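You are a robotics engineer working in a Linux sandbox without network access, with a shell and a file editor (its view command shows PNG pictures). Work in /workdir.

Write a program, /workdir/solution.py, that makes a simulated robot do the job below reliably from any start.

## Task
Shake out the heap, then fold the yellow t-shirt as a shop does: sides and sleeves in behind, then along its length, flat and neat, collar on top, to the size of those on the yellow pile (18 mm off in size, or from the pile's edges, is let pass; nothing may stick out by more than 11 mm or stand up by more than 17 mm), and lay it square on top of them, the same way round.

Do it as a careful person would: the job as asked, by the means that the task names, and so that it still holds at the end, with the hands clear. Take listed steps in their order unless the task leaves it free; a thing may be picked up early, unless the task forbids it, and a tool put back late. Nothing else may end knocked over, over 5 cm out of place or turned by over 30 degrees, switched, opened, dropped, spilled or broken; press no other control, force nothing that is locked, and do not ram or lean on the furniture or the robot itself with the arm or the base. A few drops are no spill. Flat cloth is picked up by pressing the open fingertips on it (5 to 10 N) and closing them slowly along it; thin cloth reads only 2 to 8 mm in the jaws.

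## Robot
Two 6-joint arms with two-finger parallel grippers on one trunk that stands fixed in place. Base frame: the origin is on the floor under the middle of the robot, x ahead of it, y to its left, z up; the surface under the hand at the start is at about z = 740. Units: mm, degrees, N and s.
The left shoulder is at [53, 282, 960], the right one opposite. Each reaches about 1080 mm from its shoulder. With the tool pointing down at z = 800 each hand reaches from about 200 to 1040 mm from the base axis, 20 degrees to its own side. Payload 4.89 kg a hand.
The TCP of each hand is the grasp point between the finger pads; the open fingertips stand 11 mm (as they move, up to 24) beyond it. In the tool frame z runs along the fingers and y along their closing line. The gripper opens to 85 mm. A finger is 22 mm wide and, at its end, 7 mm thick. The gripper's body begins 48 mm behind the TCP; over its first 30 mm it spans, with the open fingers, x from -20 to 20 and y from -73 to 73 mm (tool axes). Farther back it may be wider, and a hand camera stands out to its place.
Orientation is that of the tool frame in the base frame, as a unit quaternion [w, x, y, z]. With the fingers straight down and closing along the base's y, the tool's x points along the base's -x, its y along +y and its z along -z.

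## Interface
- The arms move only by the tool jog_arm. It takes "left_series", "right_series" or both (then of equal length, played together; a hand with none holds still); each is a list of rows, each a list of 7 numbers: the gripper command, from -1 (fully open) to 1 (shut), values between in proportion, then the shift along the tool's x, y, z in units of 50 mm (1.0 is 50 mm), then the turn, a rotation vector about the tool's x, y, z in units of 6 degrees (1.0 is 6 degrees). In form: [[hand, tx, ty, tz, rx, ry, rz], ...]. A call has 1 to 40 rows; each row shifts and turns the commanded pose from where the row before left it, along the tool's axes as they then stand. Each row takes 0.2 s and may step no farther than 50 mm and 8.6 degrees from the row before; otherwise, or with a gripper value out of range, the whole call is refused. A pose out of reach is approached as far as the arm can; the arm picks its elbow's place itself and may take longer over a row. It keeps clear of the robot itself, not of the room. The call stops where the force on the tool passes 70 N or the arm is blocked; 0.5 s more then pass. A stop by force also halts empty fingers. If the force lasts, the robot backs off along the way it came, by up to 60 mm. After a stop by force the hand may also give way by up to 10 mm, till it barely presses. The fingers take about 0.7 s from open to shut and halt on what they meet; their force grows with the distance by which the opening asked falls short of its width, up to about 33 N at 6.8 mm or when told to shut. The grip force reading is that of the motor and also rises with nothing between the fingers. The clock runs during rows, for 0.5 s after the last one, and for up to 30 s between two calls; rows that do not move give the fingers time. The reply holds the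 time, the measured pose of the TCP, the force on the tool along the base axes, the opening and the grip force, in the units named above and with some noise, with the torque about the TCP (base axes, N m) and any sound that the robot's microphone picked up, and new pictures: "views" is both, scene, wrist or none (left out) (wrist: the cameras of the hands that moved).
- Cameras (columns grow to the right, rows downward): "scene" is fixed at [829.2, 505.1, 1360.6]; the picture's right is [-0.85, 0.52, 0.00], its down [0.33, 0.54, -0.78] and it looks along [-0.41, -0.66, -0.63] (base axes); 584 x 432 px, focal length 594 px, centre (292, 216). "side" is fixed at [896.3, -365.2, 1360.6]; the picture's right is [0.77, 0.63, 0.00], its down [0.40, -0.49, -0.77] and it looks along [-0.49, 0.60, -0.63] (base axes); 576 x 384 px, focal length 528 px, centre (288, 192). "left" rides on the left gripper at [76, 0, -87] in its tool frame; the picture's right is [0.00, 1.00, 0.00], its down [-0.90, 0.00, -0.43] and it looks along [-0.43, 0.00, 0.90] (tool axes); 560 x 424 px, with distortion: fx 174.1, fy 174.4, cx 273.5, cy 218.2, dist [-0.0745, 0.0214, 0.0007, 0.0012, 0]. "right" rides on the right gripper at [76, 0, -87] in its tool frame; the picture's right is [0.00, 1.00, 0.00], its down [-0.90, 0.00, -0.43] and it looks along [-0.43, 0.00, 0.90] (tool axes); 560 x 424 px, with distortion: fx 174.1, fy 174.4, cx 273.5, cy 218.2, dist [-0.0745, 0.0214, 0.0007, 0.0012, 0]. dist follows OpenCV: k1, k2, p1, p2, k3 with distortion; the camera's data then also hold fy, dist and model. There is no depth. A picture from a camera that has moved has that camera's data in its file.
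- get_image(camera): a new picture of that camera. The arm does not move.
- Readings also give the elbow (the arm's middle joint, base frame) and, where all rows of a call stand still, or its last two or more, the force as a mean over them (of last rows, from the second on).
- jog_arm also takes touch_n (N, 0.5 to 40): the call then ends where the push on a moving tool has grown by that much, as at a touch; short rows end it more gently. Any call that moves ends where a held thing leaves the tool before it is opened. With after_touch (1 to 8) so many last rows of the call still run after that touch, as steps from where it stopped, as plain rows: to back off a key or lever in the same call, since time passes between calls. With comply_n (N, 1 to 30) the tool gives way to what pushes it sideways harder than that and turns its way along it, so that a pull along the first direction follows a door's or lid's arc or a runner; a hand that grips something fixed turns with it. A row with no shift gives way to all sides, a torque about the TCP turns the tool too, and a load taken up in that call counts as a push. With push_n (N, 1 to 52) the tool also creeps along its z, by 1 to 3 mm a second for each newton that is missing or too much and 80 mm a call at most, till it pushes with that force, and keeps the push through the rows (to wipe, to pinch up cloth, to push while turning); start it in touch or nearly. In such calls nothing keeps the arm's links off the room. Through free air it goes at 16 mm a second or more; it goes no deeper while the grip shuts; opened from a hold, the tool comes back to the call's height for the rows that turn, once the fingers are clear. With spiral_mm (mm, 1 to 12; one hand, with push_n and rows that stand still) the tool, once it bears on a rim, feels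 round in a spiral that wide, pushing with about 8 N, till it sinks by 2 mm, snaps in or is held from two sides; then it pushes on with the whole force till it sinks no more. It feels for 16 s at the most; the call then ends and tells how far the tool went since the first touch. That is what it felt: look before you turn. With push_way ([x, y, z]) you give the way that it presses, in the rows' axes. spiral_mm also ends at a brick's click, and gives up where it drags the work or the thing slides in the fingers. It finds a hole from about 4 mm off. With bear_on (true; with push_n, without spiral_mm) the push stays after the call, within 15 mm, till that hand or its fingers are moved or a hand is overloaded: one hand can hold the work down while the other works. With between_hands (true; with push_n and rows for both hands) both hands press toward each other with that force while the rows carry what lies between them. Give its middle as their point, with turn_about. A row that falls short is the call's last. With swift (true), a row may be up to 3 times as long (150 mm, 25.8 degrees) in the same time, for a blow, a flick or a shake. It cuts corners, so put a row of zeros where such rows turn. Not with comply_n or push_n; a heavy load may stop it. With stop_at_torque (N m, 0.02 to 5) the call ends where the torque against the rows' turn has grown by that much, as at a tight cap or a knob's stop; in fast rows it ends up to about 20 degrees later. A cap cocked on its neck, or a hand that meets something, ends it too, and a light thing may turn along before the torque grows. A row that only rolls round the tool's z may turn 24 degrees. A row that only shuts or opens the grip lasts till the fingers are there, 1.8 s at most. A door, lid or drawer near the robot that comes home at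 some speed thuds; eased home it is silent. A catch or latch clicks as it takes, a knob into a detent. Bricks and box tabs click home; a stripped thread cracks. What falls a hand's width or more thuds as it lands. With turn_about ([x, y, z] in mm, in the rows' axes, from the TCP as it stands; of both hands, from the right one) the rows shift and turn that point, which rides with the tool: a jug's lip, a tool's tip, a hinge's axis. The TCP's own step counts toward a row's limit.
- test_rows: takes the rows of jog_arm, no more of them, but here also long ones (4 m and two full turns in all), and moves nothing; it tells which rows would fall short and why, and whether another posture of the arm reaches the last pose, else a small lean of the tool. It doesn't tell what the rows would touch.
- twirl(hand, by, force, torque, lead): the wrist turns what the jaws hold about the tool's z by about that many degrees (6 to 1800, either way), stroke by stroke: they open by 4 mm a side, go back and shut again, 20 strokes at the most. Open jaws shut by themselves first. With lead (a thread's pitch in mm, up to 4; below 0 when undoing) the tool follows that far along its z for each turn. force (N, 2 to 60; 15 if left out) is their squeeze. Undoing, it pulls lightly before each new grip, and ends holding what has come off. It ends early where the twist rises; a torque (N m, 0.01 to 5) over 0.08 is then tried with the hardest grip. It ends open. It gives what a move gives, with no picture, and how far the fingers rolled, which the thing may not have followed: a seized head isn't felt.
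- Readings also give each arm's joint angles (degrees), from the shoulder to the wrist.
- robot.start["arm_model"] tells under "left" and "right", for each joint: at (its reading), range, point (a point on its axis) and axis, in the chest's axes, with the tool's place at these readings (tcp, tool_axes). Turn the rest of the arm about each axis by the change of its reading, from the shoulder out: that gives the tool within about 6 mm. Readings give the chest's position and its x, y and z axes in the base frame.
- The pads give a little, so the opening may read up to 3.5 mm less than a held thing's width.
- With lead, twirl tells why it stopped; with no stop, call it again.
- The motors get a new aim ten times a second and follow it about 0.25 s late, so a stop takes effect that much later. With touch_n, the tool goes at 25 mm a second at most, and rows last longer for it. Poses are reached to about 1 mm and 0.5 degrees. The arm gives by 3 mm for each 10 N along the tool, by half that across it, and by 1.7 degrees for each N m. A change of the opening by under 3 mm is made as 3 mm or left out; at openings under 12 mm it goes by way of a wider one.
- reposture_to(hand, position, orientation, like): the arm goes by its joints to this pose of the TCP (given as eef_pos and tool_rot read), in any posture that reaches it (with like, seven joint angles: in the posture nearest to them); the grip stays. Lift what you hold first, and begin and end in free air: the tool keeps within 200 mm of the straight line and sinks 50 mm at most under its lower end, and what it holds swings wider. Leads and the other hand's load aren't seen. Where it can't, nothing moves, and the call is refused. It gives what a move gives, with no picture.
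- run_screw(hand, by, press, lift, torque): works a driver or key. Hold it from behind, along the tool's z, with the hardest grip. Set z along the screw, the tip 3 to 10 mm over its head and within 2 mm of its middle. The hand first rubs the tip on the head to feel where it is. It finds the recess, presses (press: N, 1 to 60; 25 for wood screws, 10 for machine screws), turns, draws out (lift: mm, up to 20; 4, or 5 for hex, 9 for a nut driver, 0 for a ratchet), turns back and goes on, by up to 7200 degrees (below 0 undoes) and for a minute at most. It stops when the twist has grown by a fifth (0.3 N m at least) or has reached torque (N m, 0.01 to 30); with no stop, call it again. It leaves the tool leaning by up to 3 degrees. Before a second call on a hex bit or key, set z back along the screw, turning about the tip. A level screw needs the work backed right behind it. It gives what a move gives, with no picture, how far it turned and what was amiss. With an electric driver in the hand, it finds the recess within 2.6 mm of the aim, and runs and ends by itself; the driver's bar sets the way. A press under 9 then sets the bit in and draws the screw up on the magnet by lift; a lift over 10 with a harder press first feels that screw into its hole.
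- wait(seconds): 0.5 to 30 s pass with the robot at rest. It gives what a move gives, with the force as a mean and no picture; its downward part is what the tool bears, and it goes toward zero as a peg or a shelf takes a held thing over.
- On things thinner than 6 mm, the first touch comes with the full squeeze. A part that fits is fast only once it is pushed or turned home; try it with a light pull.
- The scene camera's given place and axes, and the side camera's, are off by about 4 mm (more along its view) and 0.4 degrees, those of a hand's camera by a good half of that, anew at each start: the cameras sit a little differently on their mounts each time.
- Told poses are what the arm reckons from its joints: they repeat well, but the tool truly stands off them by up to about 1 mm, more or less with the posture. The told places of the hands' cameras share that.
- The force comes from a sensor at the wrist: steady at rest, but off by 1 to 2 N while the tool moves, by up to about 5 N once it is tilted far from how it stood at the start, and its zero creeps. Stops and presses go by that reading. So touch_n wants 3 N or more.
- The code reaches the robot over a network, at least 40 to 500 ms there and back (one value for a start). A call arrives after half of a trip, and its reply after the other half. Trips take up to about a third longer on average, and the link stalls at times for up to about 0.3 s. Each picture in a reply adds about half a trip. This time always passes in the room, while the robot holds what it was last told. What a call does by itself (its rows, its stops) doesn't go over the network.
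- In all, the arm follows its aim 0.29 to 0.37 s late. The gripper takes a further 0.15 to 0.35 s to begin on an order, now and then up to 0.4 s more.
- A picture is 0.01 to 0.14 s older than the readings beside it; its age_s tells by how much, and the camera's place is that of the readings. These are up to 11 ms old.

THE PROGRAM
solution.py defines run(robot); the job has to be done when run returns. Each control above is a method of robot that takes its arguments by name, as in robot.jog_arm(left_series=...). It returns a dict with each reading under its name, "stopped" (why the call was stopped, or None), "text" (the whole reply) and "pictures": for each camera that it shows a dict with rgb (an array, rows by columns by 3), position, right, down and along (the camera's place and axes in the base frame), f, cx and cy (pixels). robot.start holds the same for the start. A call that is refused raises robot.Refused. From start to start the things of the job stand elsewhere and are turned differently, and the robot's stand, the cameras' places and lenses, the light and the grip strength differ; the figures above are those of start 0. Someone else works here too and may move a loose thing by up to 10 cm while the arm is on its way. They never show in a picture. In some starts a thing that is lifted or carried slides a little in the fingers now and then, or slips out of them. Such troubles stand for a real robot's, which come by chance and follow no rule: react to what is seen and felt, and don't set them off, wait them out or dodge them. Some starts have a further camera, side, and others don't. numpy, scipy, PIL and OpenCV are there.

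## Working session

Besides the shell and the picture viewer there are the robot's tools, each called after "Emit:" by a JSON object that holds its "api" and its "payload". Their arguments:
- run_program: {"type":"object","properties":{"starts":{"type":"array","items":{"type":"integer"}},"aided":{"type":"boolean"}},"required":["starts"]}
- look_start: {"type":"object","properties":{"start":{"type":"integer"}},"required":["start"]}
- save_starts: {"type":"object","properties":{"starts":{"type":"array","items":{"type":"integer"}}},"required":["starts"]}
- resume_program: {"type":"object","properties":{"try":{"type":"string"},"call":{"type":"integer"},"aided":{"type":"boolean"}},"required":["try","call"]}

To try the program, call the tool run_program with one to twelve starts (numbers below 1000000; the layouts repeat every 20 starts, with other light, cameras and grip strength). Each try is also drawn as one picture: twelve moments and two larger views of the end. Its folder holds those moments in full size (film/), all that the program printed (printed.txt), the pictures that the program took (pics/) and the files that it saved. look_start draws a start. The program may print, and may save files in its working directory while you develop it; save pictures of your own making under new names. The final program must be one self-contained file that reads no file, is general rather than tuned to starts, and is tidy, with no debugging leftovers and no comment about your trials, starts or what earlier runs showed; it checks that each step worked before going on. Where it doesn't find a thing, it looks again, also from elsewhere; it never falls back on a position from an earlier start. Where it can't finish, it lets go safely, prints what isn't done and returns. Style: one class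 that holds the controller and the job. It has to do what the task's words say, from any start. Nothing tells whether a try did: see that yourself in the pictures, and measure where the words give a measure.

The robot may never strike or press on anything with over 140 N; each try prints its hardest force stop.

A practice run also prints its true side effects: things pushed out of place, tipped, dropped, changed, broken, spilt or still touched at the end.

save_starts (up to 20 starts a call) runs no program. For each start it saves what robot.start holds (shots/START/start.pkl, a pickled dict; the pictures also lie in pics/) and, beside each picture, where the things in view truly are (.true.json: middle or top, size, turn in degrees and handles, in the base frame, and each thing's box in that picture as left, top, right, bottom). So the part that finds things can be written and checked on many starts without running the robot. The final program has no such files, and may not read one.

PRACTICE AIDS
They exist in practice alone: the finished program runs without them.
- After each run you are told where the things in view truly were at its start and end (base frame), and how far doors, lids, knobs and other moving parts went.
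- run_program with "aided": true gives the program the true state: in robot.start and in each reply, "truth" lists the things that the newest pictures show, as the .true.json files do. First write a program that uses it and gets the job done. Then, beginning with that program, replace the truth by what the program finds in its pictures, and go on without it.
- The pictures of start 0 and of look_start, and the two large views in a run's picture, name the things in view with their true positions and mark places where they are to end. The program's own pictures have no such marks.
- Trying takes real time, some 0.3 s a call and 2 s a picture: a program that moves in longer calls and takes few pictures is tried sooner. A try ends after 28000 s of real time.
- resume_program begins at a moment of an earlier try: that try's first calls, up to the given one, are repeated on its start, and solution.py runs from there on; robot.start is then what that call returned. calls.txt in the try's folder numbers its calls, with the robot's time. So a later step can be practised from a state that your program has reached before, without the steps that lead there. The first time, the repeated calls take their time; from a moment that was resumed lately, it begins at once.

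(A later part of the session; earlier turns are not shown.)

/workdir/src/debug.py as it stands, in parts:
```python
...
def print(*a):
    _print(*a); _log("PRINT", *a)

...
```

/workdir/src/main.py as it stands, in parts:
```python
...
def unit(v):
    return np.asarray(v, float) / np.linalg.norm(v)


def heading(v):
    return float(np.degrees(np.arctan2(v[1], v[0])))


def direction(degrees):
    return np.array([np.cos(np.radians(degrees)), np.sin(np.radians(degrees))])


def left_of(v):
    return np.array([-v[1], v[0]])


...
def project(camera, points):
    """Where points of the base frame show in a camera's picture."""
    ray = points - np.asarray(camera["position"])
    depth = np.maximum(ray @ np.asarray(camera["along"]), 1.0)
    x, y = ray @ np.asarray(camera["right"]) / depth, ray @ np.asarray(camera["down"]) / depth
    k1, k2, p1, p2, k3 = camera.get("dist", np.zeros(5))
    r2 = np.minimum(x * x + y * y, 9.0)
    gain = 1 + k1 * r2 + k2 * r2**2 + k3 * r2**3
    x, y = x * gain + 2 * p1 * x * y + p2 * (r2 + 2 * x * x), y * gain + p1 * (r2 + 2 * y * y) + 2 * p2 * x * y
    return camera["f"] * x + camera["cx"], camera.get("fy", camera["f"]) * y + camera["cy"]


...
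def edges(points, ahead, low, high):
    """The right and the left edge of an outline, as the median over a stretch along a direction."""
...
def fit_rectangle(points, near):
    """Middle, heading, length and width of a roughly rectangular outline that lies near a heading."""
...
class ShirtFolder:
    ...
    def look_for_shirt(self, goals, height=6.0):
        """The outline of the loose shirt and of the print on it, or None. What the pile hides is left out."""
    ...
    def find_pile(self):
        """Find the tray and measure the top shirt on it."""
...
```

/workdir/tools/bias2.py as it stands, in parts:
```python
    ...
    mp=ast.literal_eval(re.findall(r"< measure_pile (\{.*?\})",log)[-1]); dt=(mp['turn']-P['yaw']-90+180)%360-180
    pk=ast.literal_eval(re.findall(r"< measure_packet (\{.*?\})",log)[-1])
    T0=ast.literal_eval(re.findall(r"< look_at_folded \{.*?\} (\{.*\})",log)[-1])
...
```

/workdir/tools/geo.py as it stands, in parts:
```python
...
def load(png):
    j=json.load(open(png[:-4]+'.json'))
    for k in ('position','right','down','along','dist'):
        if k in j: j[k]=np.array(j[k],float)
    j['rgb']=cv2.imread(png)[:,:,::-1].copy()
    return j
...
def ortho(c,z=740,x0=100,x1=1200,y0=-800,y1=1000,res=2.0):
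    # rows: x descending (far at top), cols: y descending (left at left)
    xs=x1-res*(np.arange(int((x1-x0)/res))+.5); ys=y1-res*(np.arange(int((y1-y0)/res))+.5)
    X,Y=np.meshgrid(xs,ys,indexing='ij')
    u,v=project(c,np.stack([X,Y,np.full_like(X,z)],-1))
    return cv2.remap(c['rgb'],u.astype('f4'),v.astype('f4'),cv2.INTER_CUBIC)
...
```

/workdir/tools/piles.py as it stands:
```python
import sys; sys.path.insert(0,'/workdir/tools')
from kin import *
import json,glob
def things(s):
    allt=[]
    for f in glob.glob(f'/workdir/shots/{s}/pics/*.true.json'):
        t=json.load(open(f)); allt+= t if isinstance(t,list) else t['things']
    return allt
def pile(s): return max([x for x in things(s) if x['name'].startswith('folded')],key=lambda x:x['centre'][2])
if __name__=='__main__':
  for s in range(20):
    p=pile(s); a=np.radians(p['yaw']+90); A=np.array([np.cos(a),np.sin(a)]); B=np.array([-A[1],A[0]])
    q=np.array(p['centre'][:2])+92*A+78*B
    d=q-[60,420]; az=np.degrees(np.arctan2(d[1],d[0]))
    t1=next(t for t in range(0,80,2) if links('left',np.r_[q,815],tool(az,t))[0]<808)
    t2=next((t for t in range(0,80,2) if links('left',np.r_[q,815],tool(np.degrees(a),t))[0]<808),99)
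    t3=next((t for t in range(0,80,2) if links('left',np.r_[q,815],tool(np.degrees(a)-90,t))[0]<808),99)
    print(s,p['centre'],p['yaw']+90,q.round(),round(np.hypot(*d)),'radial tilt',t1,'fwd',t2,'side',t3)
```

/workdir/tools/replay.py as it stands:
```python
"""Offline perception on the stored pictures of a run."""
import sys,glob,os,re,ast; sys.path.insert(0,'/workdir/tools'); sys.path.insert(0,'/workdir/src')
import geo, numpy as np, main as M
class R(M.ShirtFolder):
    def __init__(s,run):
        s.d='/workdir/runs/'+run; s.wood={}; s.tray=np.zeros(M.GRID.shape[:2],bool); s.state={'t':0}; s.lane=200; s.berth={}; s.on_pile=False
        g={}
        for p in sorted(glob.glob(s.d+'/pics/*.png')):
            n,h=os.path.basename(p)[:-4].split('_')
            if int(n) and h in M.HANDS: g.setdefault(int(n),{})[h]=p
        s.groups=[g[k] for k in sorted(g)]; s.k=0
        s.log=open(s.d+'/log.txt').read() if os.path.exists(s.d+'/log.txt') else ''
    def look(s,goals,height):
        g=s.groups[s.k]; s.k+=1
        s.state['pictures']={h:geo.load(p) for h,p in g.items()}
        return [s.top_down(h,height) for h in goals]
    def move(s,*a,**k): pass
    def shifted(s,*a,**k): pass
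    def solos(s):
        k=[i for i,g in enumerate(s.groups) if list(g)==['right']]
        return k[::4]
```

```bash
cd /workdir; python tools/brief.py $(ls runs | grep -E '^028') | grep -vE "ARCH|HOLD|EMPTY|o0.7[0-9] p|^END" | sed -E 's/ c([0-9]+) +/ c\1 /' | cut -c1-135; python tools/bias.py 028; python tools/bias2.py 028
```

```text
## 028_start122

  16 c6 o0.17 fit0.27 dn   21 FAR p7.2/85.2
  42 c13 o0.25 p85.2/6.4 p3.2/6.4
 100 c27 o0.46 fit0.54 dn  -51 TRAIL t p3.6/3.6
 136 c35 o0.9 fit0.92 UP  -90 L457/467/460 W336/326 sl1 slv7.3/4.3 [cs cs] t p2.3/3.2
 167 c43 o0.94 fit0.93 dn  -93 L464/474/473 W326/328 sl6 slv7.1/7.4 [cs cs] t p3.6/3.6
 197 c50 o0.95 fit0.93 dn  -93 L474/472/476 W330/326 sl3 slv7.8/6.6 [cs cs] T p4.8/6.0
 237 c59 o0.74 fit0.89 dn    0 L358/357/362 W346/342 sl-2 slv4.3/3.7 [cs cs] t p3.6/4.8
 270 c67 o0.89 fit0.97 dn  -90 L472/453/463 W344/338 sl-2 slv7.6/2.6 [cs cs] t p2.3/3.2
 299 c74 o0.95 fit0.99 UP  -87 L477/420/452 W346/346 sl-15 slv16.3/1.2 [cs cs] t p3.2/3.6
 329 c82 o0.98 fit0.99 dn  -90 L480/476/479 W340/340 sl1 slv7.7/7.9 [cs cs] READY fold_side
 331 c83 o0.98 p2.3/3.2
 370 c93 folded top 36
  SIDES width-pile -1 [[-4.0, 1.0, 2.0, 4.0, 1.0], [-0.0, -1.0, 2.0, 3.0, -4.0]] slack 2.5
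 402 c103 folded top 40
  PACKET L 241 W 228 out 4 pile 240 211
  PRINT Setback: the folded shirt does not match the pile. let_go
 408 c105 o0.29 fit0.42 dn  174 FAR p6.8/85.2
 435 c112 o0.25 p85.2/4.8 p2.9/4.8
 497 c126 o0.66 fit0.62 dn   12 TRAIL t p2.3/3.6
 534 c133 o0.94 fit0.98 UP  -87 L453/465/458 W344/342 sl3 slv7.3/6.7 [cs cs] t p3.6/4.0
 565 c141 o0.99 fit0.99 dn  -93 L481/477/480 W348/345 sl-1 slv8.0/7.4 [cs cs] READY fold_side
 567 c142 o0.99 p2.9/2.3
 606 c152 folded top 29
  SIDES width-pile 5 [[-2.0, 0.0, 2.0, 2.0, -4.0], [-1.0, 0.0, 1.0, 1.0, -1.0]] slack 4.0
 639 c162 folded top 44
  PACKET L 244 W 229 out 6 pile 240 210
  PRINT CAP dev cap
## 028_start123

  12 c6 o0.17 fit0.27 dn -141 FAR p5.9/85.0
  39 c13 o0.31 p84.7/4.5 p5.9/4.5
  96 c28 o0.54 fit0.55 dn   48 TRAIL t p6.3/5.6
 131 c37 o0.87 fit0.94 dn   93 L456/416/459 W349/339 sl-18 slv9.0/0.4 [cs cs] t t t p6.6/2.4
 158 c45 o0.9 fit0.97 dn   90 L416/443/431 W350/352 sl7 slv1.7/12.0 [cs cs] t t t p2.8/3.1
 184 c53 o0.99 fit0.99 UP   93 L474/472/473 W350/349 sl-1 slv7.6/7.1 [cs cs] t t t p3.1/3.5
 209 c60 o0.97 fit0.99 dn   93 L472/461/466 W352/344 sl-1 slv7.9/7.3 [cs cs] READY fold_side
 211 c61 o0.97 p2.8/2.8
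 246 c71 folded top 26
  SIDES width-pile -7 [[-4.0, -0.0, 4.0, 7.0, -2.0], [-1.0, -0.0, 1.0, 1.0, -4.0]] slack 1.6
 274 c81 folded top 42
  PACKET L 239 W 208 out 1 pile 239 210
  EDGES [[3.0, 7.0], [5.0, -5.0]] rot 1.3 logo 0.96 [18.  6.]
  PRINT The shirt lies folded on the pile.
DONE t=351 top 29
## 028_start124

  14 c6 o0.17 fit0.24 dn   36 FAR p8.1/85.2
  37 c13 o0.22 p85.2/4.8 p4.4/4.8
  89 c28 o0.31 fit0.38 dn   36 TRAIL t p6.8/5.2
 125 c36 o0.87 fit0.97 dn   93 L428/453/439 W346/345 sl5 slv1.8/8.6 [cs cs] t t t p5.2/4.4
 151 c43 o0.96 fit0.99 UP   93 L478/475/474 W346/347 sl-2 slv6.6/6.8 [cs cs] t t t p4.8/4.0
 177 c51 o0.94 fit0.95 dn   93 L478/457/477 W339/338 sl0 slv6.6/7.3 [cs cs] T p4.8/4.8
 212 c60 o0.73 fit0.90 dn    0 L395/330/369 W348/349 sl-18 slv7.9/1.1 [cs cs] t p4.4/4.4
 243 c68 o0.94 fit0.99 dn  -93 L468/457/463 W354/353 sl-2 slv8.2/3.2 [cs cs] t p3.6/3.6
 269 c75 o0.96 fit0.99 UP  -90 L467/477/469 W338/348 sl3 slv7.4/7.3 [cs cs] t p3.2/4.4
 296 c83 o0.95 fit0.99 dn  -90 L476/478/478 W342/346 sl1 slv7.6/6.6 [cs cs] READY fold_side
 298 c84 o0.95 p2.9/3.2
 332 c94 folded top 31
  SIDES width-pile 3 [[-2.0, 1.0, 1.0, -0.0, -5.0], [1.0, 1.0, -2.0, 1.0, 1.0]] slack 2.2
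 361 c104 folded top 43
  PACKET L 239 W 216 out 2 pile 238 210
  EDGES [[-2.0, 9.0], [6.0, 1.0]] rot 2.1 logo 0.97 [17.  7.]
  PRINT The shirt lies folded on the pile.
DONE t=439 top 27
## 028_start128

  14 c6 o0.17 fit0.26 dn -147 FAR p7.3/85.3
  38 c13 o0.26 p85.3/7.5 p3.1/7.3
  92 c27 o0.65 fit0.69 dn   12 TRAIL t p6.8/3.1
 127 c34 o0.92 fit0.97 UP  -87 L463/457/456 W343/338 sl-1 slv7.3/3.0 [cs cs] t p4.4/6.0
 153 c41 o0.97 fit0.99 dn  -93 L474/470/473 W347/348 sl0 slv7.4/6.5 [cs cs] READY fold_side
 155 c42 o0.97 p2.9/2.9
 191 c52 folded top 27
  SIDES width-pile 1 [[-2.0, -0.0, 2.0, -2.0, -8.0], [-0.0, -0.0, 0.0, -0.0, -4.0]] slack 1.3
 220 c62 folded top 48
  PACKET L 234 W 211 out 4 pile 235 208
  EDGES [[1.0, 1.0], [1.0, 3.0]] rot -0.4 logo 1.02 [14. -9.]
  PRINT The shirt lies folded on the pile.
DONE t=304 top 30
## 028_start129

  13 c6 o0.17 fit0.24 dn   33 FAR p6.4/85.3
  37 c13 o0.32 p84.7/3.5 p4.3/3.5
  90 c28 o0.42 fit0.54 dn   57 TRAIL t p4.1/4.1
 129 c37 o0.73 fit0.80 dn -165 L443/405/431 W307/302 sl-10 slv1.5/0.2 [c- c-] T FAR p5.2/85.3
 154 c44 o0.33 p84.7/4.3 p6.1/4.1
 212 c59 o0.49 fit0.52 dn   54 TRAIL t p6.1/5.5
 251 c68 o0.59 fit0.62 dn    6 FAR p4.1/84.7
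 280 c75 o0.39 p84.7/3.2 p6.1/3.2
 338 c90 o0.49 fit0.58 dn   48 TRAIL t p2.9/3.2
 370 c98 o0.77 fit0.73 UP  -18 L444/326/438 W374/307 sl-3 slv8.6/0.0 [cs -s] t p6.7/3.2
 410 c106 o0.83 fit0.77 dn  114 L441/395/408 W390/319 sl12 slv8.6/4.9 [cs c-] t t p6.7/4.3
 446 c114 o0.86 fit0.83 dn   90 L454/405/429 W386/326 sl8 slv9.0/5.0 [cs c-] t t p3.5/3.5
 475 c121 o0.86 fit0.84 dn   90 L454/408/433 W386/328 sl9 slv8.5/5.5 [cs c-] T t t p3.5/4.1
 502 c128 o0.85 fit0.83 dn   90 L450/407/429 W380/328 sl8 slv8.0/5.7 [cs cs] T p7.5/3.5
 539 c137 o0.75 fit0.90 dn    0 L389/343/370 W344/346 sl-12 slv7.9/1.2 [cs cs] t p5.5/4.3
 572 c145 o0.92 fit0.98 dn  -90 L468/458/464 W348/344 sl-2 slv7.2/3.3 [cs cs] t p3.2/3.5
 600 c152 o0.94 fit0.98 UP  -84 L461/473/469 W339/349 sl2 slv6.9/4.0 [cs cs] t p2.3/3.2
 629 c160 o0.94 fit0.93 dn  -84 L450/467/465 W323/333 sl4 slv7.4/6.1 [cs cs] T p5.5/3.2
 673 c169 o0.75 fit0.90 dn    0 L363/369/369 W346/348 sl3 slv3.8/4.7 [cs -s] t p3.2/5.2
  PRINT CAP dev cap
## 028_start130

  15 c6 o0.17 fit0.26 dn -141 FAR p6.7/85.3
  41 c13 o0.26 p85.3/3.2 p4.9/3.2
 102 c28 o0.63 fit0.77 UP   -3 [c- cs] t t p6.7/4.1
 143 c37 o0.69 fit0.84 dn   87 L363/329/370 W338/337 sl-18 slv2.5/1.0 [cs cs] t t t p4.9/3.5
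 172 c45 o0.91 fit0.97 UP   93 L446/472/459 W336/347 sl4 slv2.3/7.4 [cs cs] t t t p3.2/3.2
 201 c53 o0.94 fit0.97 dn   90 L475/459/470 W336/340 sl-4 slv7.0/6.7 [cs cs] t t t p2.9/2.9
 231 c61 o0.96 fit0.99 dn   90 L471/453/464 W342/350 sl-5 slv7.3/7.5 [cs cs] t t t p3.5/4.1
 260 c69 o0.98 fit0.98 UP   93 L476/474/476 W339/340 sl-2 slv7.7/7.2 [cs cs] t t t p5.2/3.5
 289 c77 o0.96 fit0.97 dn   93 L477/473/463 W346/340 sl1 slv7.1/7.6 [cs cs] READY fold_side
 291 c78 o0.96 p2.3/2.9
 329 c88 folded top 34
  SIDES width-pile -3 [[-3.0, 0.0, 3.0, 7.0, 3.0], [-0.0, -1.0, 1.0, -5.0, -10.0]] slack 2.2
 364 c98 folded top 41
  PACKET L 239 W 218 out 4 pile 236 211
  EDGES [[1.0, 9.0], [6.0, -0.0]] rot -1.1 logo 0.98 [18.  5.]
  PRINT The shirt lies folded on the pile.
DONE t=450 top 28
## 028_start131

  13 c6 o0.17 fit0.26 dn -144 FAR p8.0/85.2
  37 c13 o0.23 p85.2/4.0 p3.2/3.6
  94 c27 o0.28 fit0.35 dn   39 TRAIL t p5.6/2.8
 131 c36 o0.84 fit0.91 UP  -39 L457/456/459 W313/337 sl8 slv0.9/5.8 [c- cs] t t T p6.0/3.2
 166 c45 o0.77 fit0.91 UP   -3 L357/419/395 W344/344 sl17 slv0.6/9.1 [-s cs] t t p5.6/3.2
 196 c53 o0.95 fit0.99 dn   93 L469/470/468 W351/348 sl-1 slv6.3/6.8 [cs cs] READY fold_side
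 198 c54 o0.95 p3.2/3.6
 233 c64 folded top 30
  SIDES width-pile 2 [[-2.0, -2.0, 3.0, 2.0, 1.0], [-0.0, -1.0, 1.0, -0.0, -6.0]] slack 1.6
 263 c74 folded top 51
  PACKET L 241 W 217 out 1 pile 241 214
  EDGES [[-5.0, 8.0], [10.0, 14.0]] rot -4.9 logo 0.95 [21. 11.]
  PRINT Beginning again: the shirt does not lie square on the pile. take_off_pile
 390 c105 o0.38 fit0.42 UP  180 FAR p4.0/85.2
 414 c112 o0.33 p85.2/3.6 p4.4/3.6
 469 c126 o0.58 fit0.63 dn  -63 TRAIL t p6.4/3.2
 502 c133 o0.86 fit0.85 UP  -96 L463/467/452 W334/297 sl0 slv7.3/3.4 [cs -s] t p3.2/3.6
 529 c140 o0.99 fit0.99 dn  -93 L482/481/481 W354/351 sl0 slv7.3/7.9 [cs cs] READY fold_side
 530 c141 o0.99 p2.8/5.2
 565 c151 folded top 31
  SIDES width-pile -6 [[-1.0, 1.0, 0.0, 0.0, -3.0], [0.0, -0.0, -0.0, 1.0, -1.0]] slack 3.8
 594 c161 folded top 43
  PACKET L 232 W 215 out 1 pile 240 214
  EDGES [[-9.0, 0.0], [16.0, 1.0]] rot -1.6 logo 0.93 [4. 2.]
  PRINT Beginning again: the shirt's edges do not meet those of the pile. take_off_pile
  PRINT CAP dev cap
## 028_start134

  14 c6 o0.17 fit0.26 dn -147 FAR p7.7/85.2
  39 c13 o0.29 p85.2/4.4 p5.3/4.1
  97 c27 o0.67 fit0.67 dn  -69 TRAIL t p6.0/3.2
 132 c34 o0.91 fit0.95 UP  -84 L461/465/459 W341/329 sl-2 slv7.3/3.2 [-s cs] t p4.4/6.5
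 160 c41 o0.95 fit0.97 UP  -87 L472/469/469 W345/335 sl-1 slv8.0/3.8 [cs cs] t p3.6/4.1
 187 c48 o0.99 fit0.98 dn  -90 L480/476/478 W346/338 sl1 slv7.6/6.6 [cs cs] READY fold_side
 189 c49 o0.99 p4.4/4.4
 227 c59 folded top 33
  SIDES width-pile -14 [[-1.0, 1.0, 1.0, 3.0, 1.0], [-1.0, 1.0, 1.0, 1.0, -3.0]] slack 1.5
 258 c69 folded top 43
  PACKET L 240 W 207 out 8 pile 237 209
  EDGES [[-0.0, -5.0], [5.0, 4.0]] rot -1.0 logo 1.00 [16. -9.]
  PRINT The shirt lies folded on the pile.
DONE t=340 top 30
## 028_start135

  13 c6 o0.17 fit0.26 dn -141 FAR p6.4/85.2
  36 c13 o0.32 p85.2/4.0 p3.6/4.0
  89 c27 o0.66 fit0.67 dn  -75 TRAIL t p4.4/4.4
 124 c35 o0.93 fit0.95 UP  -87 L463/473/465 W337/333 sl-1 slv7.6/2.5 [cs cs] t p3.2/5.2
 150 c43 o0.98 fit0.98 dn  -93 L484/474/478 W342/343 sl-0 slv7.9/6.2 [cs cs] READY fold_side
 152 c44 o0.98 p2.0/2.9
 187 c54 folded top 28
  SIDES width-pile -7 [[-0.0, -0.0, 0.0, -2.0, -9.0], [-0.0, 1.0, -1.0, 3.0, 5.0]] slack 1.2
 215 c64 folded top 40
  PACKET L 240 W 219 out 4 pile 238 212
  EDGES [[-8.0, 0.0], [10.0, 13.0]] rot -3.1 logo 0.92 [ 5. -3.]
  PRINT The shirt lies folded on the pile.
DONE t=293 top 27
## 028_start136

  14 c6 o0.17 fit0.23 dn   36 FAR p6.0/85.2
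  37 c13 o0.29 p84.8/3.1 p3.6/2.9
  94 c28 o0.38 fit0.45 dn   54 TRAIL t p6.0/6.0
 131 c37 o0.7 fit0.73 dn    3 L407/416/446 W287/331 sl-13 slv0.0/0.0 [-- c-] T FAR p4.3/85.2
 160 c44 o0.4 p85.2/3.1 p2.9/3.1
 213 c58 o0.7 fit0.67 UP  -69 TRAIL t p5.5/1.9
 248 c65 o0.93 fit0.94 dn  -90 L458/476/457 W334/334 sl-1 slv7.2/5.5 [cs cs] t p3.1/4.0
 274 c72 o0.96 fit0.98 UP  -96 L476/468/469 W345/339 sl-4 slv8.1/6.0 [cs cs] t p3.6/3.6
 301 c79 o0.97 fit0.98 dn  -90 L472/476/474 W346/338 sl3 slv7.4/8.0 [cs cs] READY fold_side
 302 c80 o0.97 p2.4/2.9
 339 c90 folded top 30
  SIDES width-pile 2 [[-3.0, 0.0, 3.0, -0.0, -5.0], [1.0, -0.0, -1.0, 0.0, 3.0]] slack 2.3
 368 c100 folded top 44
  PACKET L 240 W 211 out 1 pile 236 209
  EDGES [[-5.0, 2.0], [14.0, 3.0]] rot 3.0 logo 1.00 [  6. -10.]
  PRINT The shirt lies folded on the pile.
DONE t=449 top 31
## 028_start138

  12 c6 o0.17 fit0.25 dn   36 FAR p6.5/85.3
  34 c13 o0.33 p85.3/3.2 p3.6/3.2
  90 c28 o0.5 fit0.57 dn   60 TRAIL t p4.3/4.0
 127 c37 o0.82 fit0.89 dn -162 L437/450/438 W327/329 sl1 slv4.1/1.4 [cs c-] t p4.3/4.3
 159 c46 o0.85 fit0.88 UP  -90 L397/432/412 W338/338 sl3 slv7.4/5.6 [cs cs] t p4.7/3.6
 187 c55 o0.88 fit0.90 UP  -87 L408/437/422 W363/343 sl-5 slv7.3/7.5 [cs cs] t p3.6/3.2
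 216 c64 o0.86 fit0.89 dn  -93 L418/422/426 W338/329 sl1 slv7.2/4.7 [cs -s] T p3.6/4.7
 247 c73 o0.75 fit0.90 dn    0 L378/357/370 W346/342 sl-3 slv4.4/2.7 [cs cs] t p3.6/4.3
 276 c80 o0.9 fit0.97 dn  -90 L462/440/451 W345/342 sl-4 slv7.5/1.7 [cs cs] t p3.2/3.2
 301 c87 o0.97 fit0.98 UP  -93 L468/472/469 W343/343 sl2 slv7.6/7.6 [cs cs] t p3.6/4.3
 326 c94 o0.97 fit0.98 dn  -90 L475/469/472 W338/346 sl-0 slv7.2/6.9 [cs cs] READY fold_side
 328 c95 o0.97 p3.2/3.2
 363 c105 folded top 31
  SIDES width-pile -6 [[-6.0, 1.0, 4.0, 3.0, -2.0], [3.0, -0.0, -3.0, -2.0, -5.0]] slack 2.4
 390 c115 folded top 39
  PACKET L 237 W 206 out 2 pile 237 209
  EDGES [[3.0, 7.0], [3.0, -2.0]] rot 0.4 logo 0.96 [22. -2.]
  PRINT The shirt lies folded on the pile.
DONE t=467 top 31
## 028_start139

  14 c6 o0.17 fit0.27 dn -144 FAR p7.2/85.2
  38 c13 o0.31 p85.2/4.0 p5.2/4.0
  95 c28 o0.52 fit0.56 dn   99 TRAIL t p6.0/6.8
 133 c37 o0.81 fit0.92 dn   87 L421/414/420 W341/338 sl-4 slv1.4/6.1 [cs cs] t t t p3.2/4.0
 161 c45 o0.98 fit1.00 UP   96 L479/478/480 W347/344 sl-1 slv8.0/7.7 [cs cs] t t t p3.2/4.0
 188 c52 o0.98 fit0.98 dn   96 L476/479/477 W347/343 sl-1 slv8.2/7.6 [cs cs] READY fold_side
 190 c53 o0.98 p3.5/5.2
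 225 c63 folded top 27
  SIDES width-pile -4 [[-2.0, 1.0, 2.0, 3.0, -2.0], [-2.0, -1.0, 3.0, 2.0, -4.0]] slack 1.5
 257 c73 folded top 45
  PACKET L 240 W 213 out 3 pile 236 210
  EDGES [[-1.0, 1.0], [8.0, 0.0]] rot 1.1 logo 0.99 [17. -0.]
  PRINT The shirt lies folded on the pile.
DONE t=338 top 27
028_start123  pile [ 590. -295.] turn  -21 pk turn  -85 L239 W208 foldL [-125.  101.] foldR [-115. -100.] colL [100. 122.] colR [120. -81.] neck [122.  21.] meas [4. 0.] 0.2
028_start124  pile [ 562. -413.] turn    7 pk turn   89 L239 W216 foldL [-123.  108.] foldR [-106. -104.] colL [102. 125.] colR [108. -94.] neck [123.  26.] meas [4. 1.] -1.4
028_start128  pile [ 559. -364.] turn   25 pk turn   88 L234 W211 foldL [-117.  106.] foldR [-119. -103.] colL [100. 107.] colR [112. -98.] neck [119.   6.] meas [ 0. -1.] 1.3
028_start130  pile [ 585. -334.] turn   21 pk turn  -87 L239 W218 foldL [-118.  109.] foldR [-119.  -90.] colL [100. 113.] colR [ 114. -103.] neck [124.   8.] meas [2. 0.] -0.4
028_start134  pile [ 555. -209.] turn  -23 pk turn   93 L240 W207 foldL [-121.  102.] foldR [-114. -103.] colL [106.  98.] colR [117. -99.] neck [120.   5.] meas [-2.  1.] 1.0
028_start135  pile [ 455. -291.] turn    1 pk turn   87 L240 W219 foldL [-122.  111.] foldR [-132.  -95.] colL [ 99. 101.] colR [  94. -115.] neck [109.   7.] meas [-1. -1.] -0.1
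028_start136  pile [ 596. -388.] turn  -11 pk turn   88 L240 W211 foldL [-137.  103.] foldR [-119. -104.] colL [106.  91.] colR [103. -94.] neck [108.  11.] meas [-0.  2.] -0.6
028_start138  pile [ 517. -237.] turn   10 pk turn   87 L237 W206 foldL [-117.  110.] foldR [-119.  -93.] colL [106. 113.] colR [118. -91.] neck [124.  14.] meas [0. 1.] -0.5
028_start139  pile [ 618. -325.] turn  -11 pk turn  -83 L240 W213 foldL [-132.  103.] foldR [-116. -103.] colL [109. 103.] colR [118. -92.] neck [122.  10.] meas [0. 0.] -0.4
mean [-1.236e+02  1.057e+02 -1.178e+02 -9.940e+01  1.032e+02  1.081e+02
  1.116e+02 -9.630e+01  1.191e+02  1.200e+01  3.200e+00  5.900e+00
  9.000e-01  4.000e-01 -1.000e-01]
std  [ 6.6  3.7  6.3  5.   3.5 10.6  8.   8.6  5.9  6.7  4.   8.1  2.   1.
  0.8]
028_start123  [ 590. -295.] turn  -21 pk  -85 rot [4.9 3.  5.7] before [ 0.1  5.2 -0.8] diff [ 4.6 -2.3  6.3] ask 1.1 w 7.3 7.3 [-10.0, 5.0] [9.0, 7.0]
028_start124  [ 562. -413.] turn    7 pk   89 rot [3.6 4.4 1.6] before [-1.9  0.4 -2.5] diff [6.9 5.4 5.5] ask 0.2 w 8.5 7.5 [10.0, -6.0] [-10.0, -6.0]
028_start128  [ 559. -364.] turn   25 pk   88 rot [ 0.9 -0.4  3.3] before [0.9 0.8 0.2] diff [-1.3 -2.5  1.9] ask 0.6 w 7.5 7.5 [10.0, -6.0] [-10.0, -6.0]
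028_start130  [ 585. -334.] turn   21 pk  -87 rot [-1.1 -0.5  3.7] before [ 1.4  0.6 -1.5] diff [-2.1 -0.6  5.6] ask 1.5 w 7.5 8.4 [-10.0, 5.0] [10.0, 7.0]
028_start134  [ 555. -209.] turn  -23 pk   93 rot [0.  2.1 3.2] before [-3.4 -3.5 -4.1] diff [2.4 4.5 6.3] ask -2.3 w 7.7 7.1 [10.0, -6.0] [-6.0, -2.0]
028_start135  [ 455. -291.] turn    1 pk   87 rot [-3.8 -2.7 -1.3] before [3.3 4.1 5.3] diff [-7.  -6.7 -6.4] ask 4.4 w 7.5 6.4 [10.0, -6.0] [-10.0, -6.0]
028_start136  [ 596. -388.] turn  -11 pk   88 rot [-0.2  4.9 -0.9] before [0.4 2.2 1.6] diff [-0.   3.3 -1.9] ask 3.3 w 7.6 7.9 [10.0, -6.0] [-10.0, -6.0]
028_start138  [ 517. -237.] turn   10 pk   87 rot [ 0.7 -0.6  3.3] before [-1.   1.5 -2.1] diff [ 2.1 -1.7  5.8] ask 3.0 w 7.9 6.5 [10.0, -6.0] [-8.0, -4.0]
028_start139  [ 618. -325.] turn  -11 pk  -83 rot [1.3 4.3 2.5] before [-1.5 -1.7 -2.9] diff [3.2 6.4 5.8] ask -0.5 w 8.5 8.8 [-11.0, 5.0] [9.0, 7.0]
mean [3] [ 2.047 -0.563] rms 1.65 raw 2.39
mean [3, 5] [ 1.866 -0.604 -0.009] rms 1.56 raw 2.39
mean [3, 5, 6] [ 1.666 -0.524 -0.012 -0.039] rms 1.45 raw 2.39
mean [3, 4, 5, 6] [ 0.96  -0.27   0.021 -0.004 -0.022] rms 1.29 raw 2.39
sides [3] [ 1.395 -0.555] rms 2.14 raw 2.49
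sides [3, 5] [ 1.159 -0.608 -0.011] rms 2.02 raw 2.49
sides [3, 5, 6] [ 0.959 -0.528 -0.014 -0.039] rms 1.94 raw 2.49
sides [3, 4, 5, 6] [ 0.38  -0.32   0.017 -0.008 -0.025] rms 1.86 raw 2.49
```

```bash
cd /workdir && cat > tools/packets.py <<'EOF'
"""usage: packets.py out run... : the strip and the packet on the table, from both hands"""
from replay import *
import cv2
rows=[]
for run in sys.argv[2:]:
    f=R(run); so=f.solos()
    names=re.findall(r"\] (?:< (find_shirt|look_at_folded|measure_pile|fault_on_pile)|> (take_by_far_corners|take_off_pile))",f.log)
    pk=[ast.literal_eval(x) for x in re.findall(r"< measure_packet (\{.*?\})",f.log)]
    for k in so[1:]:
        # packet look comes right after the four pile views; the strip look right before the pile pair
        if k+4>=len(f.groups): continue
        a,b=f.groups[k-2],f.groups[k+4]
        if len(a)<2 or len(b)<2: continue
        cl=geo.load(b['left']); 
        if cl['position'][2]>740+250+24+87+30: continue
        mid=(np.array(cl['position'])+geo.load(b['right'])['position'])[:2]/2+[6,0]
        B=dict(x0=mid[0]-150,x1=mid[0]+150,y0=mid[1]-170,y1=mid[1]+170,res=1.0)
        ims=[geo.ortho(geo.load(b[h]),z=752,**B)[:,:,::-1] for h in M.HANDS]
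        ca=geo.load(a['left']); m2=(np.array(ca['position'])+geo.load(a['right'])['position'])[:2]/2+[6,0]
        B=dict(x0=mid[0]-150,x1=mid[0]+150,y0=m2[1]-280,y1=m2[1]+280,res=1.0)
        ims=[geo.ortho(ca,z=748,**B)[:,:,::-1]]+ims
        im=np.hstack([x[:299] for x in ims]).copy(); cv2.putText(im,run,(3,14),0,0.5,(255,255,255),1); rows.append(im)
W=max(r.shape[1] for r in rows)
cv2.imwrite(sys.argv[1],np.vstack([np.pad(r,((0,2),(0,W-r.shape[1]),(0,0))) for r in rows]))
EOF
cd tools && python packets.py ../tmp/p1.png 028_start122 028_start130 028_start134 028_start135 && grep -E "ARCH|HOLD" ../runs/028_start122/log.txt ../runs/028_start134/log.txt ../runs/028_start135/log.txt | cut -c1-200
```

```text
../runs/028_start122/log.txt:   ARCH tilt 50 lean 0 room 39
../runs/028_start122/log.txt:   ARCH tilt 50 lean 0 room 71
../runs/028_start122/log.txt:   HOLD {'left': [697.0, 426.0, 8.0, 1.0, -10.0, -9.0], 'right': [535.0, 434.0, 8.0, 48.0, 23.0, 6.0]}
../runs/028_start122/log.txt:   ARCH tilt 30 lean 10 room 29
../runs/028_start122/log.txt:   ARCH tilt 50 lean 0 room 39
../runs/028_start122/log.txt:   ARCH tilt 50 lean 0 room 88
../runs/028_start122/log.txt:   HOLD {'left': [699.0, 430.0, 8.0, -1.0, -10.0, -8.0], 'right': [536.0, 444.0, 8.0, 46.0, 25.0, 8.0]}
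../runs/028_start122/log.txt:   ARCH tilt 30 lean 0 room 22
../runs/028_start122/log.txt:   HOLD {'left': [521.0, 208.0, 8.0, 2.0, 10.0, -7.0], 'right': [700.0, 192.0, 8.0, 182.0, -6.0, -1.0]}
../runs/028_start134/log.txt:   ARCH tilt 50 lean 0 room 40
../runs/028_start134/log.txt:   ARCH tilt 50 lean 0 room 87
../runs/028_start134/log.txt:   HOLD {'left': [701.0, 420.0, 8.0, 0.0, -10.0, -9.0], 'right': [555.0, 432.0, 8.0, 47.0, 25.0, 7.0]}
../runs/028_start134/log.txt:   ARCH tilt 0 lean 15 room 20
../runs/028_start134/log.txt:   HOLD {'left': [547.0, 188.0, 8.0, 3.0, 10.0, -6.0], 'right': [703.0, 187.0, 8.0, 183.0, -6.0, -2.0]}
../runs/028_start135/log.txt:   ARCH tilt 50 lean 0 room 39
../runs/028_start135/log.txt:   ARCH tilt 50 lean 0 room 134
../runs/028_start135/log.txt:   HOLD {'left': [689.0, 355.0, 8.0, 0.0, -10.0, -8.0], 'right': [547.0, 366.0, 8.0, 0.0, 13.0, -4.0]}
../runs/028_start135/log.txt:   ARCH tilt 30 lean 10 room 36
../runs/028_start135/log.txt:   HOLD {'left': [543.0, 116.0, 8.0, -3.0, 10.0, -6.0], 'right': [712.0, 118.0, 8.0, 177.0, -10.0, -6.0]}
```

View /workdir/tmp/p1.png

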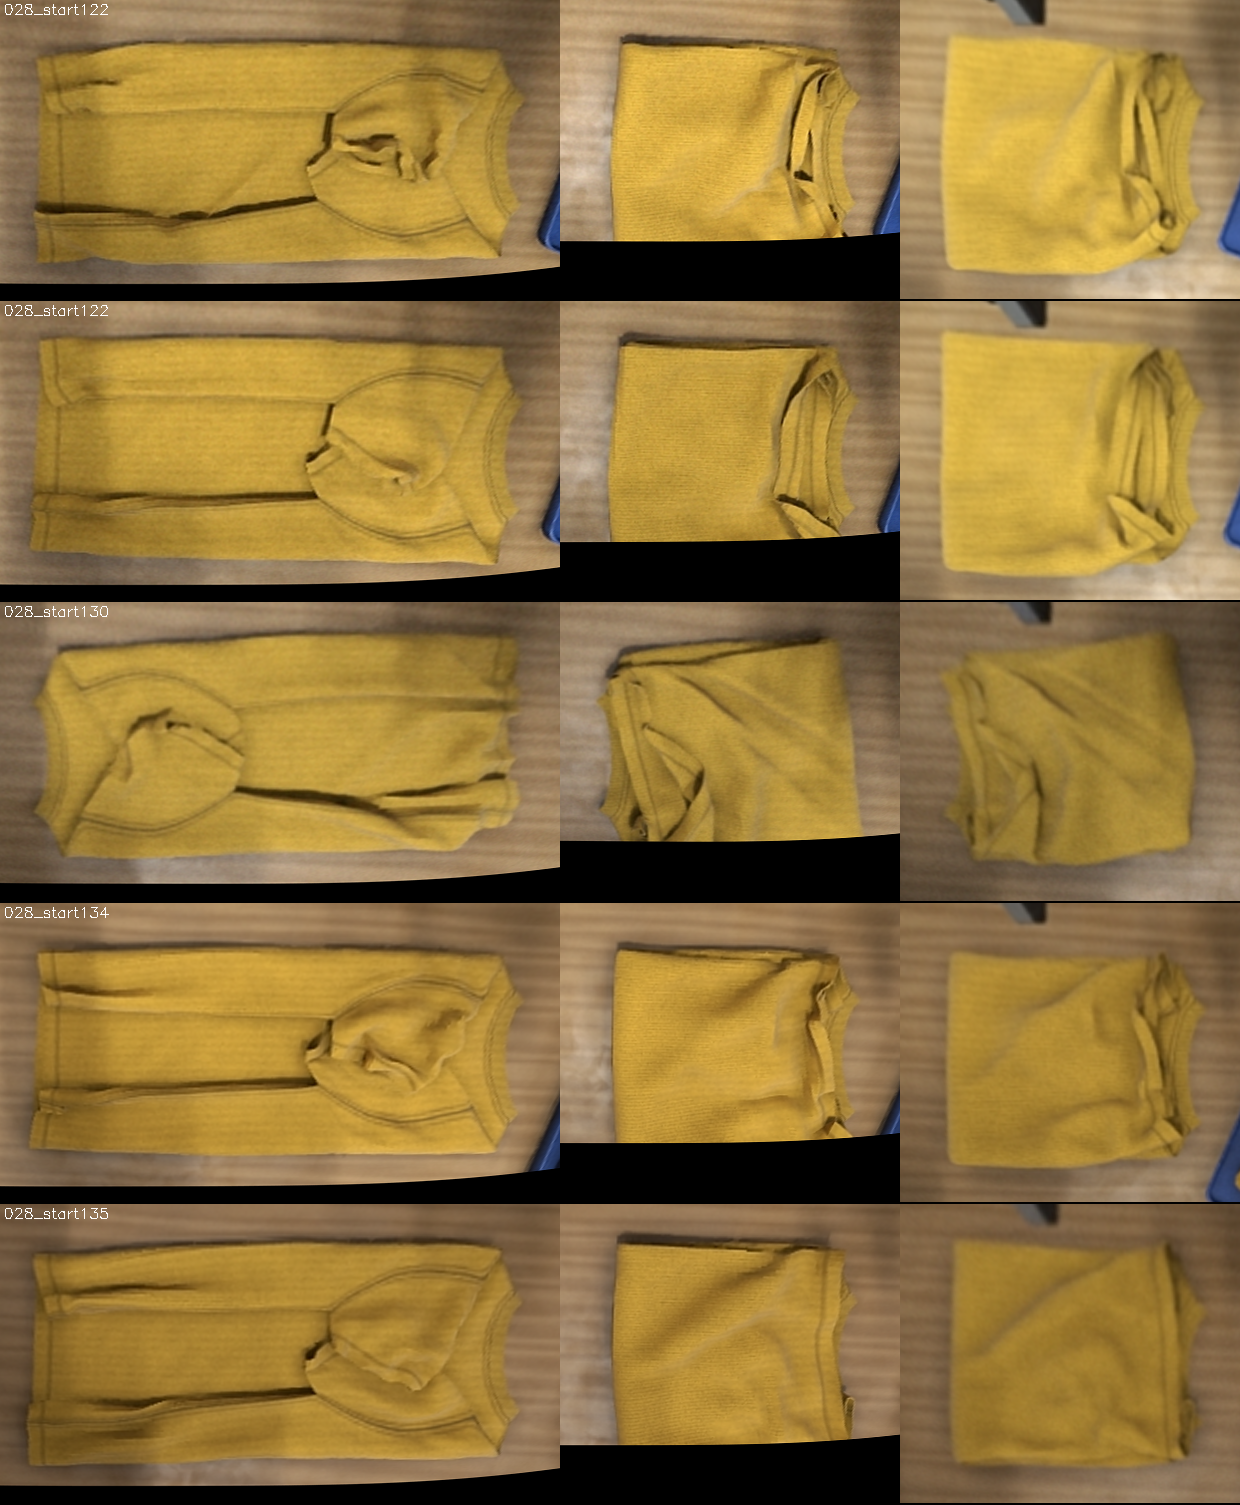

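```bash
cd /workdir && cat > tools/t3.py <<'EOF'
from replay import *
A=[]
for run in sys.argv[1:]:
    f=R(run); so=f.solos(); f.find_pile()
    for k in so[1:]:
        if k+4>=len(f.groups): continue
        a,b=f.groups[k-2],f.groups[k+4]
        if len(a)<2 or len(b)<2 or geo.load(b['left'])['position'][2]>740+250+24+87+30: continue
        f.k=k-2; s=f.look_for_shirt(dict.fromkeys(M.HANDS),12.0); f.k=k+4; p=f.look_for_shirt(dict.fromkeys(M.HANDS),12.0)
        ahead=M.unit(s.points.mean(0)-p.points.mean(0)); r=M.fit_rectangle(s.points,M.heading(ahead)); ahead=M.direction(r.turn)
        c=np.percentile(s.points@ahead,0.1); c2=np.percentile(p.points@ahead,0.1)
        sg=np.sign(M.left_of(ahead)[0])
        E=lambda q,st: np.array([np.sort(sg*M.edges(q.points,ahead,c+t-10,c+t+10)) for t in st])
        st=np.array([60,110,160,210]); e0=E(s,st); e1=E(p,st); eh=E(s,np.minimum(490-st,440))
        d=(e1-e0)*[-1,1]; dh=(eh-e0)*[-1,1]
        print(run,'R' if ahead[1]>0 else 'L','collar moved %3.0f'%(c2-c),'near',d[:,0].round(),'far',d[:,1].round(),'| hem half before: near',dh[:,0].round(),'far',dh[:,1].round()); A.append(np.r_[d[:,0],d[:,1],ahead[1]>0])
A=np.array(A); print(A[A[:,8]>0].mean(0).round(1),A[A[:,8]==0].mean(0).round(1))
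EOF
cd tools && python t3.py $(ls ../runs | grep -E '^02[78]')
```

```text
027_start100 R collar moved  -2 near [ 4.  3.  4. -1.] far [-3. -2.  2. -6.] | hem half before: near [-8. -6.  2. -2.] far [-11. -12.  -4.  -4.]
027_start101 R collar moved   0 near [ 0.  1.  2. -2.] far [-1.  0.  3. -0.] | hem half before: near [-3. -3. -0. -1.] far [-5. -5. -2. -2.]
027_start102 R collar moved  -3 near [-0.  2.  6.  3.] far [ 0. -0. -1.  0.] | hem half before: near [-9. -7. -2. -0.] far [-6. -5. -5. -3.]
027_start105 L collar moved  -4 near [8. 6. 6. 8.] far [-2.  2.  0. -1.] | hem half before: near [ 2. -2.  1.  1.] far [-1.  0.  3.  0.]
027_start106 L collar moved  -4 near [ 6.  6.  4. -0.] far [5. 2. 2. 4.] | hem half before: near [7. 3. 1. 2.] far [7. 3. 2. 2.]
027_start107 R collar moved  -2 near [3. 2. 6. 2.] far [6. 4. 4. 3.] | hem half before: near [6. 2. 5. 3.] far [ 4.  5.  2. -1.]
027_start111 R collar moved  -5 near [ 1.  0.  0. -0.] far [-1. -0. -1. -2.] | hem half before: near [-3. -4.  2.  2.] far [ 1. -1. -2. -2.]
027_start112 L collar moved  -4 near [0. 0. 1. 1.] far [1. 2. 3. 2.] | hem half before: near [-2. -0.  0.  0.] far [-8. -3.  0.  0.]
027_start113 R collar moved  -2 near [8. 6. 8. 6.] far [ 4. 10.  8. -2.] | hem half before: near [-4. -0.  1.  0.] far [-5. -2. -0. -2.]
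027_start114 R collar moved  -6 near [ 2.  6.  8. -0.] far [ 1. -1.  0. -4.] | hem half before: near [-10.  -5.  -1.   2.] far [-3. -3. -1. -2.]
027_start117 R collar moved  -3 near [ 3.  2.  2. -0.] far [-1. -1.  0.  0.] | hem half before: near [-7. -2. -0. -2.] far [-1. -4. -2. -2.]
028_start122 R collar moved  -2 near [ 7. 18. 16. 11.] far [0. 2. 2. 4.] | hem half before: near [-3.  2.  2. -1.] far [2. 3. 3. 3.]
028_start122 R collar moved  -2 near [ 3. 14. 18. 14.] far [ 2.  0. -1. -1.] | hem half before: near [-0.  0.  2.  2.] far [-4. -2.  0.  1.]
028_start123 L collar moved  -4 near [5. 6. 4. 5.] far [ 1.  1.  2. -2.] | hem half before: near [-8.  2.  4.  2.] far [0. 1. 4. 3.]
028_start124 R collar moved  -2 near [2. 4. 2. 2.] far [ 1. -1. -0. -2.] | hem half before: near [-1.  0.  3.  1.] far [-4. -3. -2.  1.]
028_start128 R collar moved -10 near [2. 1. 2. 4.] far [-0.  0.  0. -2.] | hem half before: near [-5. -4. -0. -2.] far [-9. -6. -3. -4.]
028_start130 L collar moved  -4 near [4. 8. 4. 2.] far [0. 6. 4. 2.] | hem half before: near [-17.   2.   0.   2.] far [-1. -1.  0. -2.]
028_start131 L collar moved  -2 near [ 1.  2. -1. -5.] far [0. 3. 2. 3.] | hem half before: near [-1.  1.  1.  1.] far [-2. -2.  1.  2.]
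028_start131 R collar moved  -4 near [2. 2. 2. 2.] far [5. 5. 4. 8.] | hem half before: near [-3. -2.  2.  1.] far [-2. -2. -1.  0.]
028_start134 R collar moved  -3 near [ 8. 14. 16. 14.] far [ 0. -2. -2.  2.] | hem half before: near [ 0. -0.  1.  2.] far [-2. -2.  1.  2.]
028_start135 R collar moved  -1 near [10.  8.  8. 10.] far [0. 2. 8. 7.] | hem half before: near [-0.  1.  4. -1.] far [-8. -3. -2. -1.]
028_start136 R collar moved  -3 near [1. 2. 1. 1.] far [ 0. -0.  0. -2.] | hem half before: near [3. 2. 1. 1.] far [-4. -4. -4. -1.]
028_start138 R collar moved  -4 near [2. 4. 2. 3.] far [ 1. -2. -0.  2.] | hem half before: near [-5.  0.  0.  1.] far [-2. -6. -2. -2.]
028_start139 L collar moved  -3 near [6. 5. 4. 4.] far [0. 5. 7. 4.] | hem half before: near [ 1. -2.  2.  1.] far [-3. -2.  2.  0.]
[3.5 5.2 6.  4.1 0.8 0.8 1.5 0.3 1. ] [4.4 4.9 3.2 2.2 0.7 3.  2.9 1.7 0. ]
```

```bash
cd /workdir && python tools/final.py tmp/f1.png 028_start134 028_start135 028_start123 028_start124 028_start130; cat tools/geo.py | head -40
```

```text
028_start134 median 19 p90 27 p99 53 | top 30 corners [[-114, -103], [117, -99], [106, 98], [-121, 102]] neck [120.   5.]
028_start135 median 21 p90 26 p99 54 | top 27 corners [[-122, 111], [-132, -95], [94, -115], [99, 101]] neck [109.   7.]
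028_start123 median 23 p90 30 p99 54 | top 29 corners [[-115, -100], [120, -81], [100, 122], [-125, 101]] neck [122.  21.]
028_start124 median 21 p90 27 p99 54 | top 27 corners [[-123, 108], [-106, -104], [108, -94], [102, 125]] neck [123.  26.]
028_start130 median 19 p90 26 p99 51 | top 28 corners [[-118, 109], [-119, -90], [114, -103], [100, 113]] neck [124.   8.]
import numpy as np, cv2, json, pickle
def load(png):
    j=json.load(open(png[:-4]+'.json'))
    for k in ('position','right','down','along','dist'):
        if k in j: j[k]=np.array(j[k],float)
    j['rgb']=cv2.imread(png)[:,:,::-1].copy()
    return j
def project(c,P):
    d=np.asarray(P,float)-c['position']
    z=d@c['along']; zz=np.where(z>1,z,1)
    x=d@c['right']/zz; y=d@c['down']/zz
    ok=z>1
    if c.get('dist') is not None:
        k1,k2,p1,p2,k3=c['dist']; r2=x*x+y*y
        ok&=r2<9
        g=1+k1*r2+k2*r2*r2+k3*r2**3
        x,y=x*g+2*p1*x*y+p2*(r2+2*x*x), y*g+p1*(r2+2*y*y)+2*p2*x*y
    u=c['f']*x+c['cx']; v=c.get('fy',c['f'])*y+c['cy']
    return np.where(ok,u,-1e3),np.where(ok,v,-1e3)
def ortho(c,z=740,x0=100,x1=1200,y0=-800,y1=1000,res=2.0):
    # rows: x descending (far at top), cols: y descending (left at left)
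    xs=x1-res*(np.arange(int((x1-x0)/res))+.5); ys=y1-res*(np.arange(int((y1-y0)/res))+.5)
    X,Y=np.meshgrid(xs,ys,indexing='ij')
    u,v=project(c,np.stack([X,Y,np.full_like(X,z)],-1))
    return cv2.remap(c['rgb'],u.astype('f4'),v.astype('f4'),cv2.INTER_CUBIC)
def grid(im,x0=100,x1=1200,y0=-800,y1=1000,res=2.0,step=100):
    im=np.ascontiguousarray(im)
    for x in range(int(np.ceil(x0/step))*step,int(x1)+1,step):
        r=int((x1-x)/res); cv2.line(im,(0,r),(8,r),(255,255,255)); cv2.putText(im,str(x),(10,r+4),0,0.35,(255,255,255))
        for y in range(int(np.ceil(y0/step))*step,int(y1)+1,step):
            cv2.drawMarker(im,(int((y1-y)/res),r),(255,255,255),cv2.MARKER_CROSS,4)
    for y in range(int(np.ceil(y0/step))*step,int(y1)+1,step):
        cv2.putText(im,str(y),(int((y1-y)/res)-12,12),0,0.35,(255,255,255))
    return im
```

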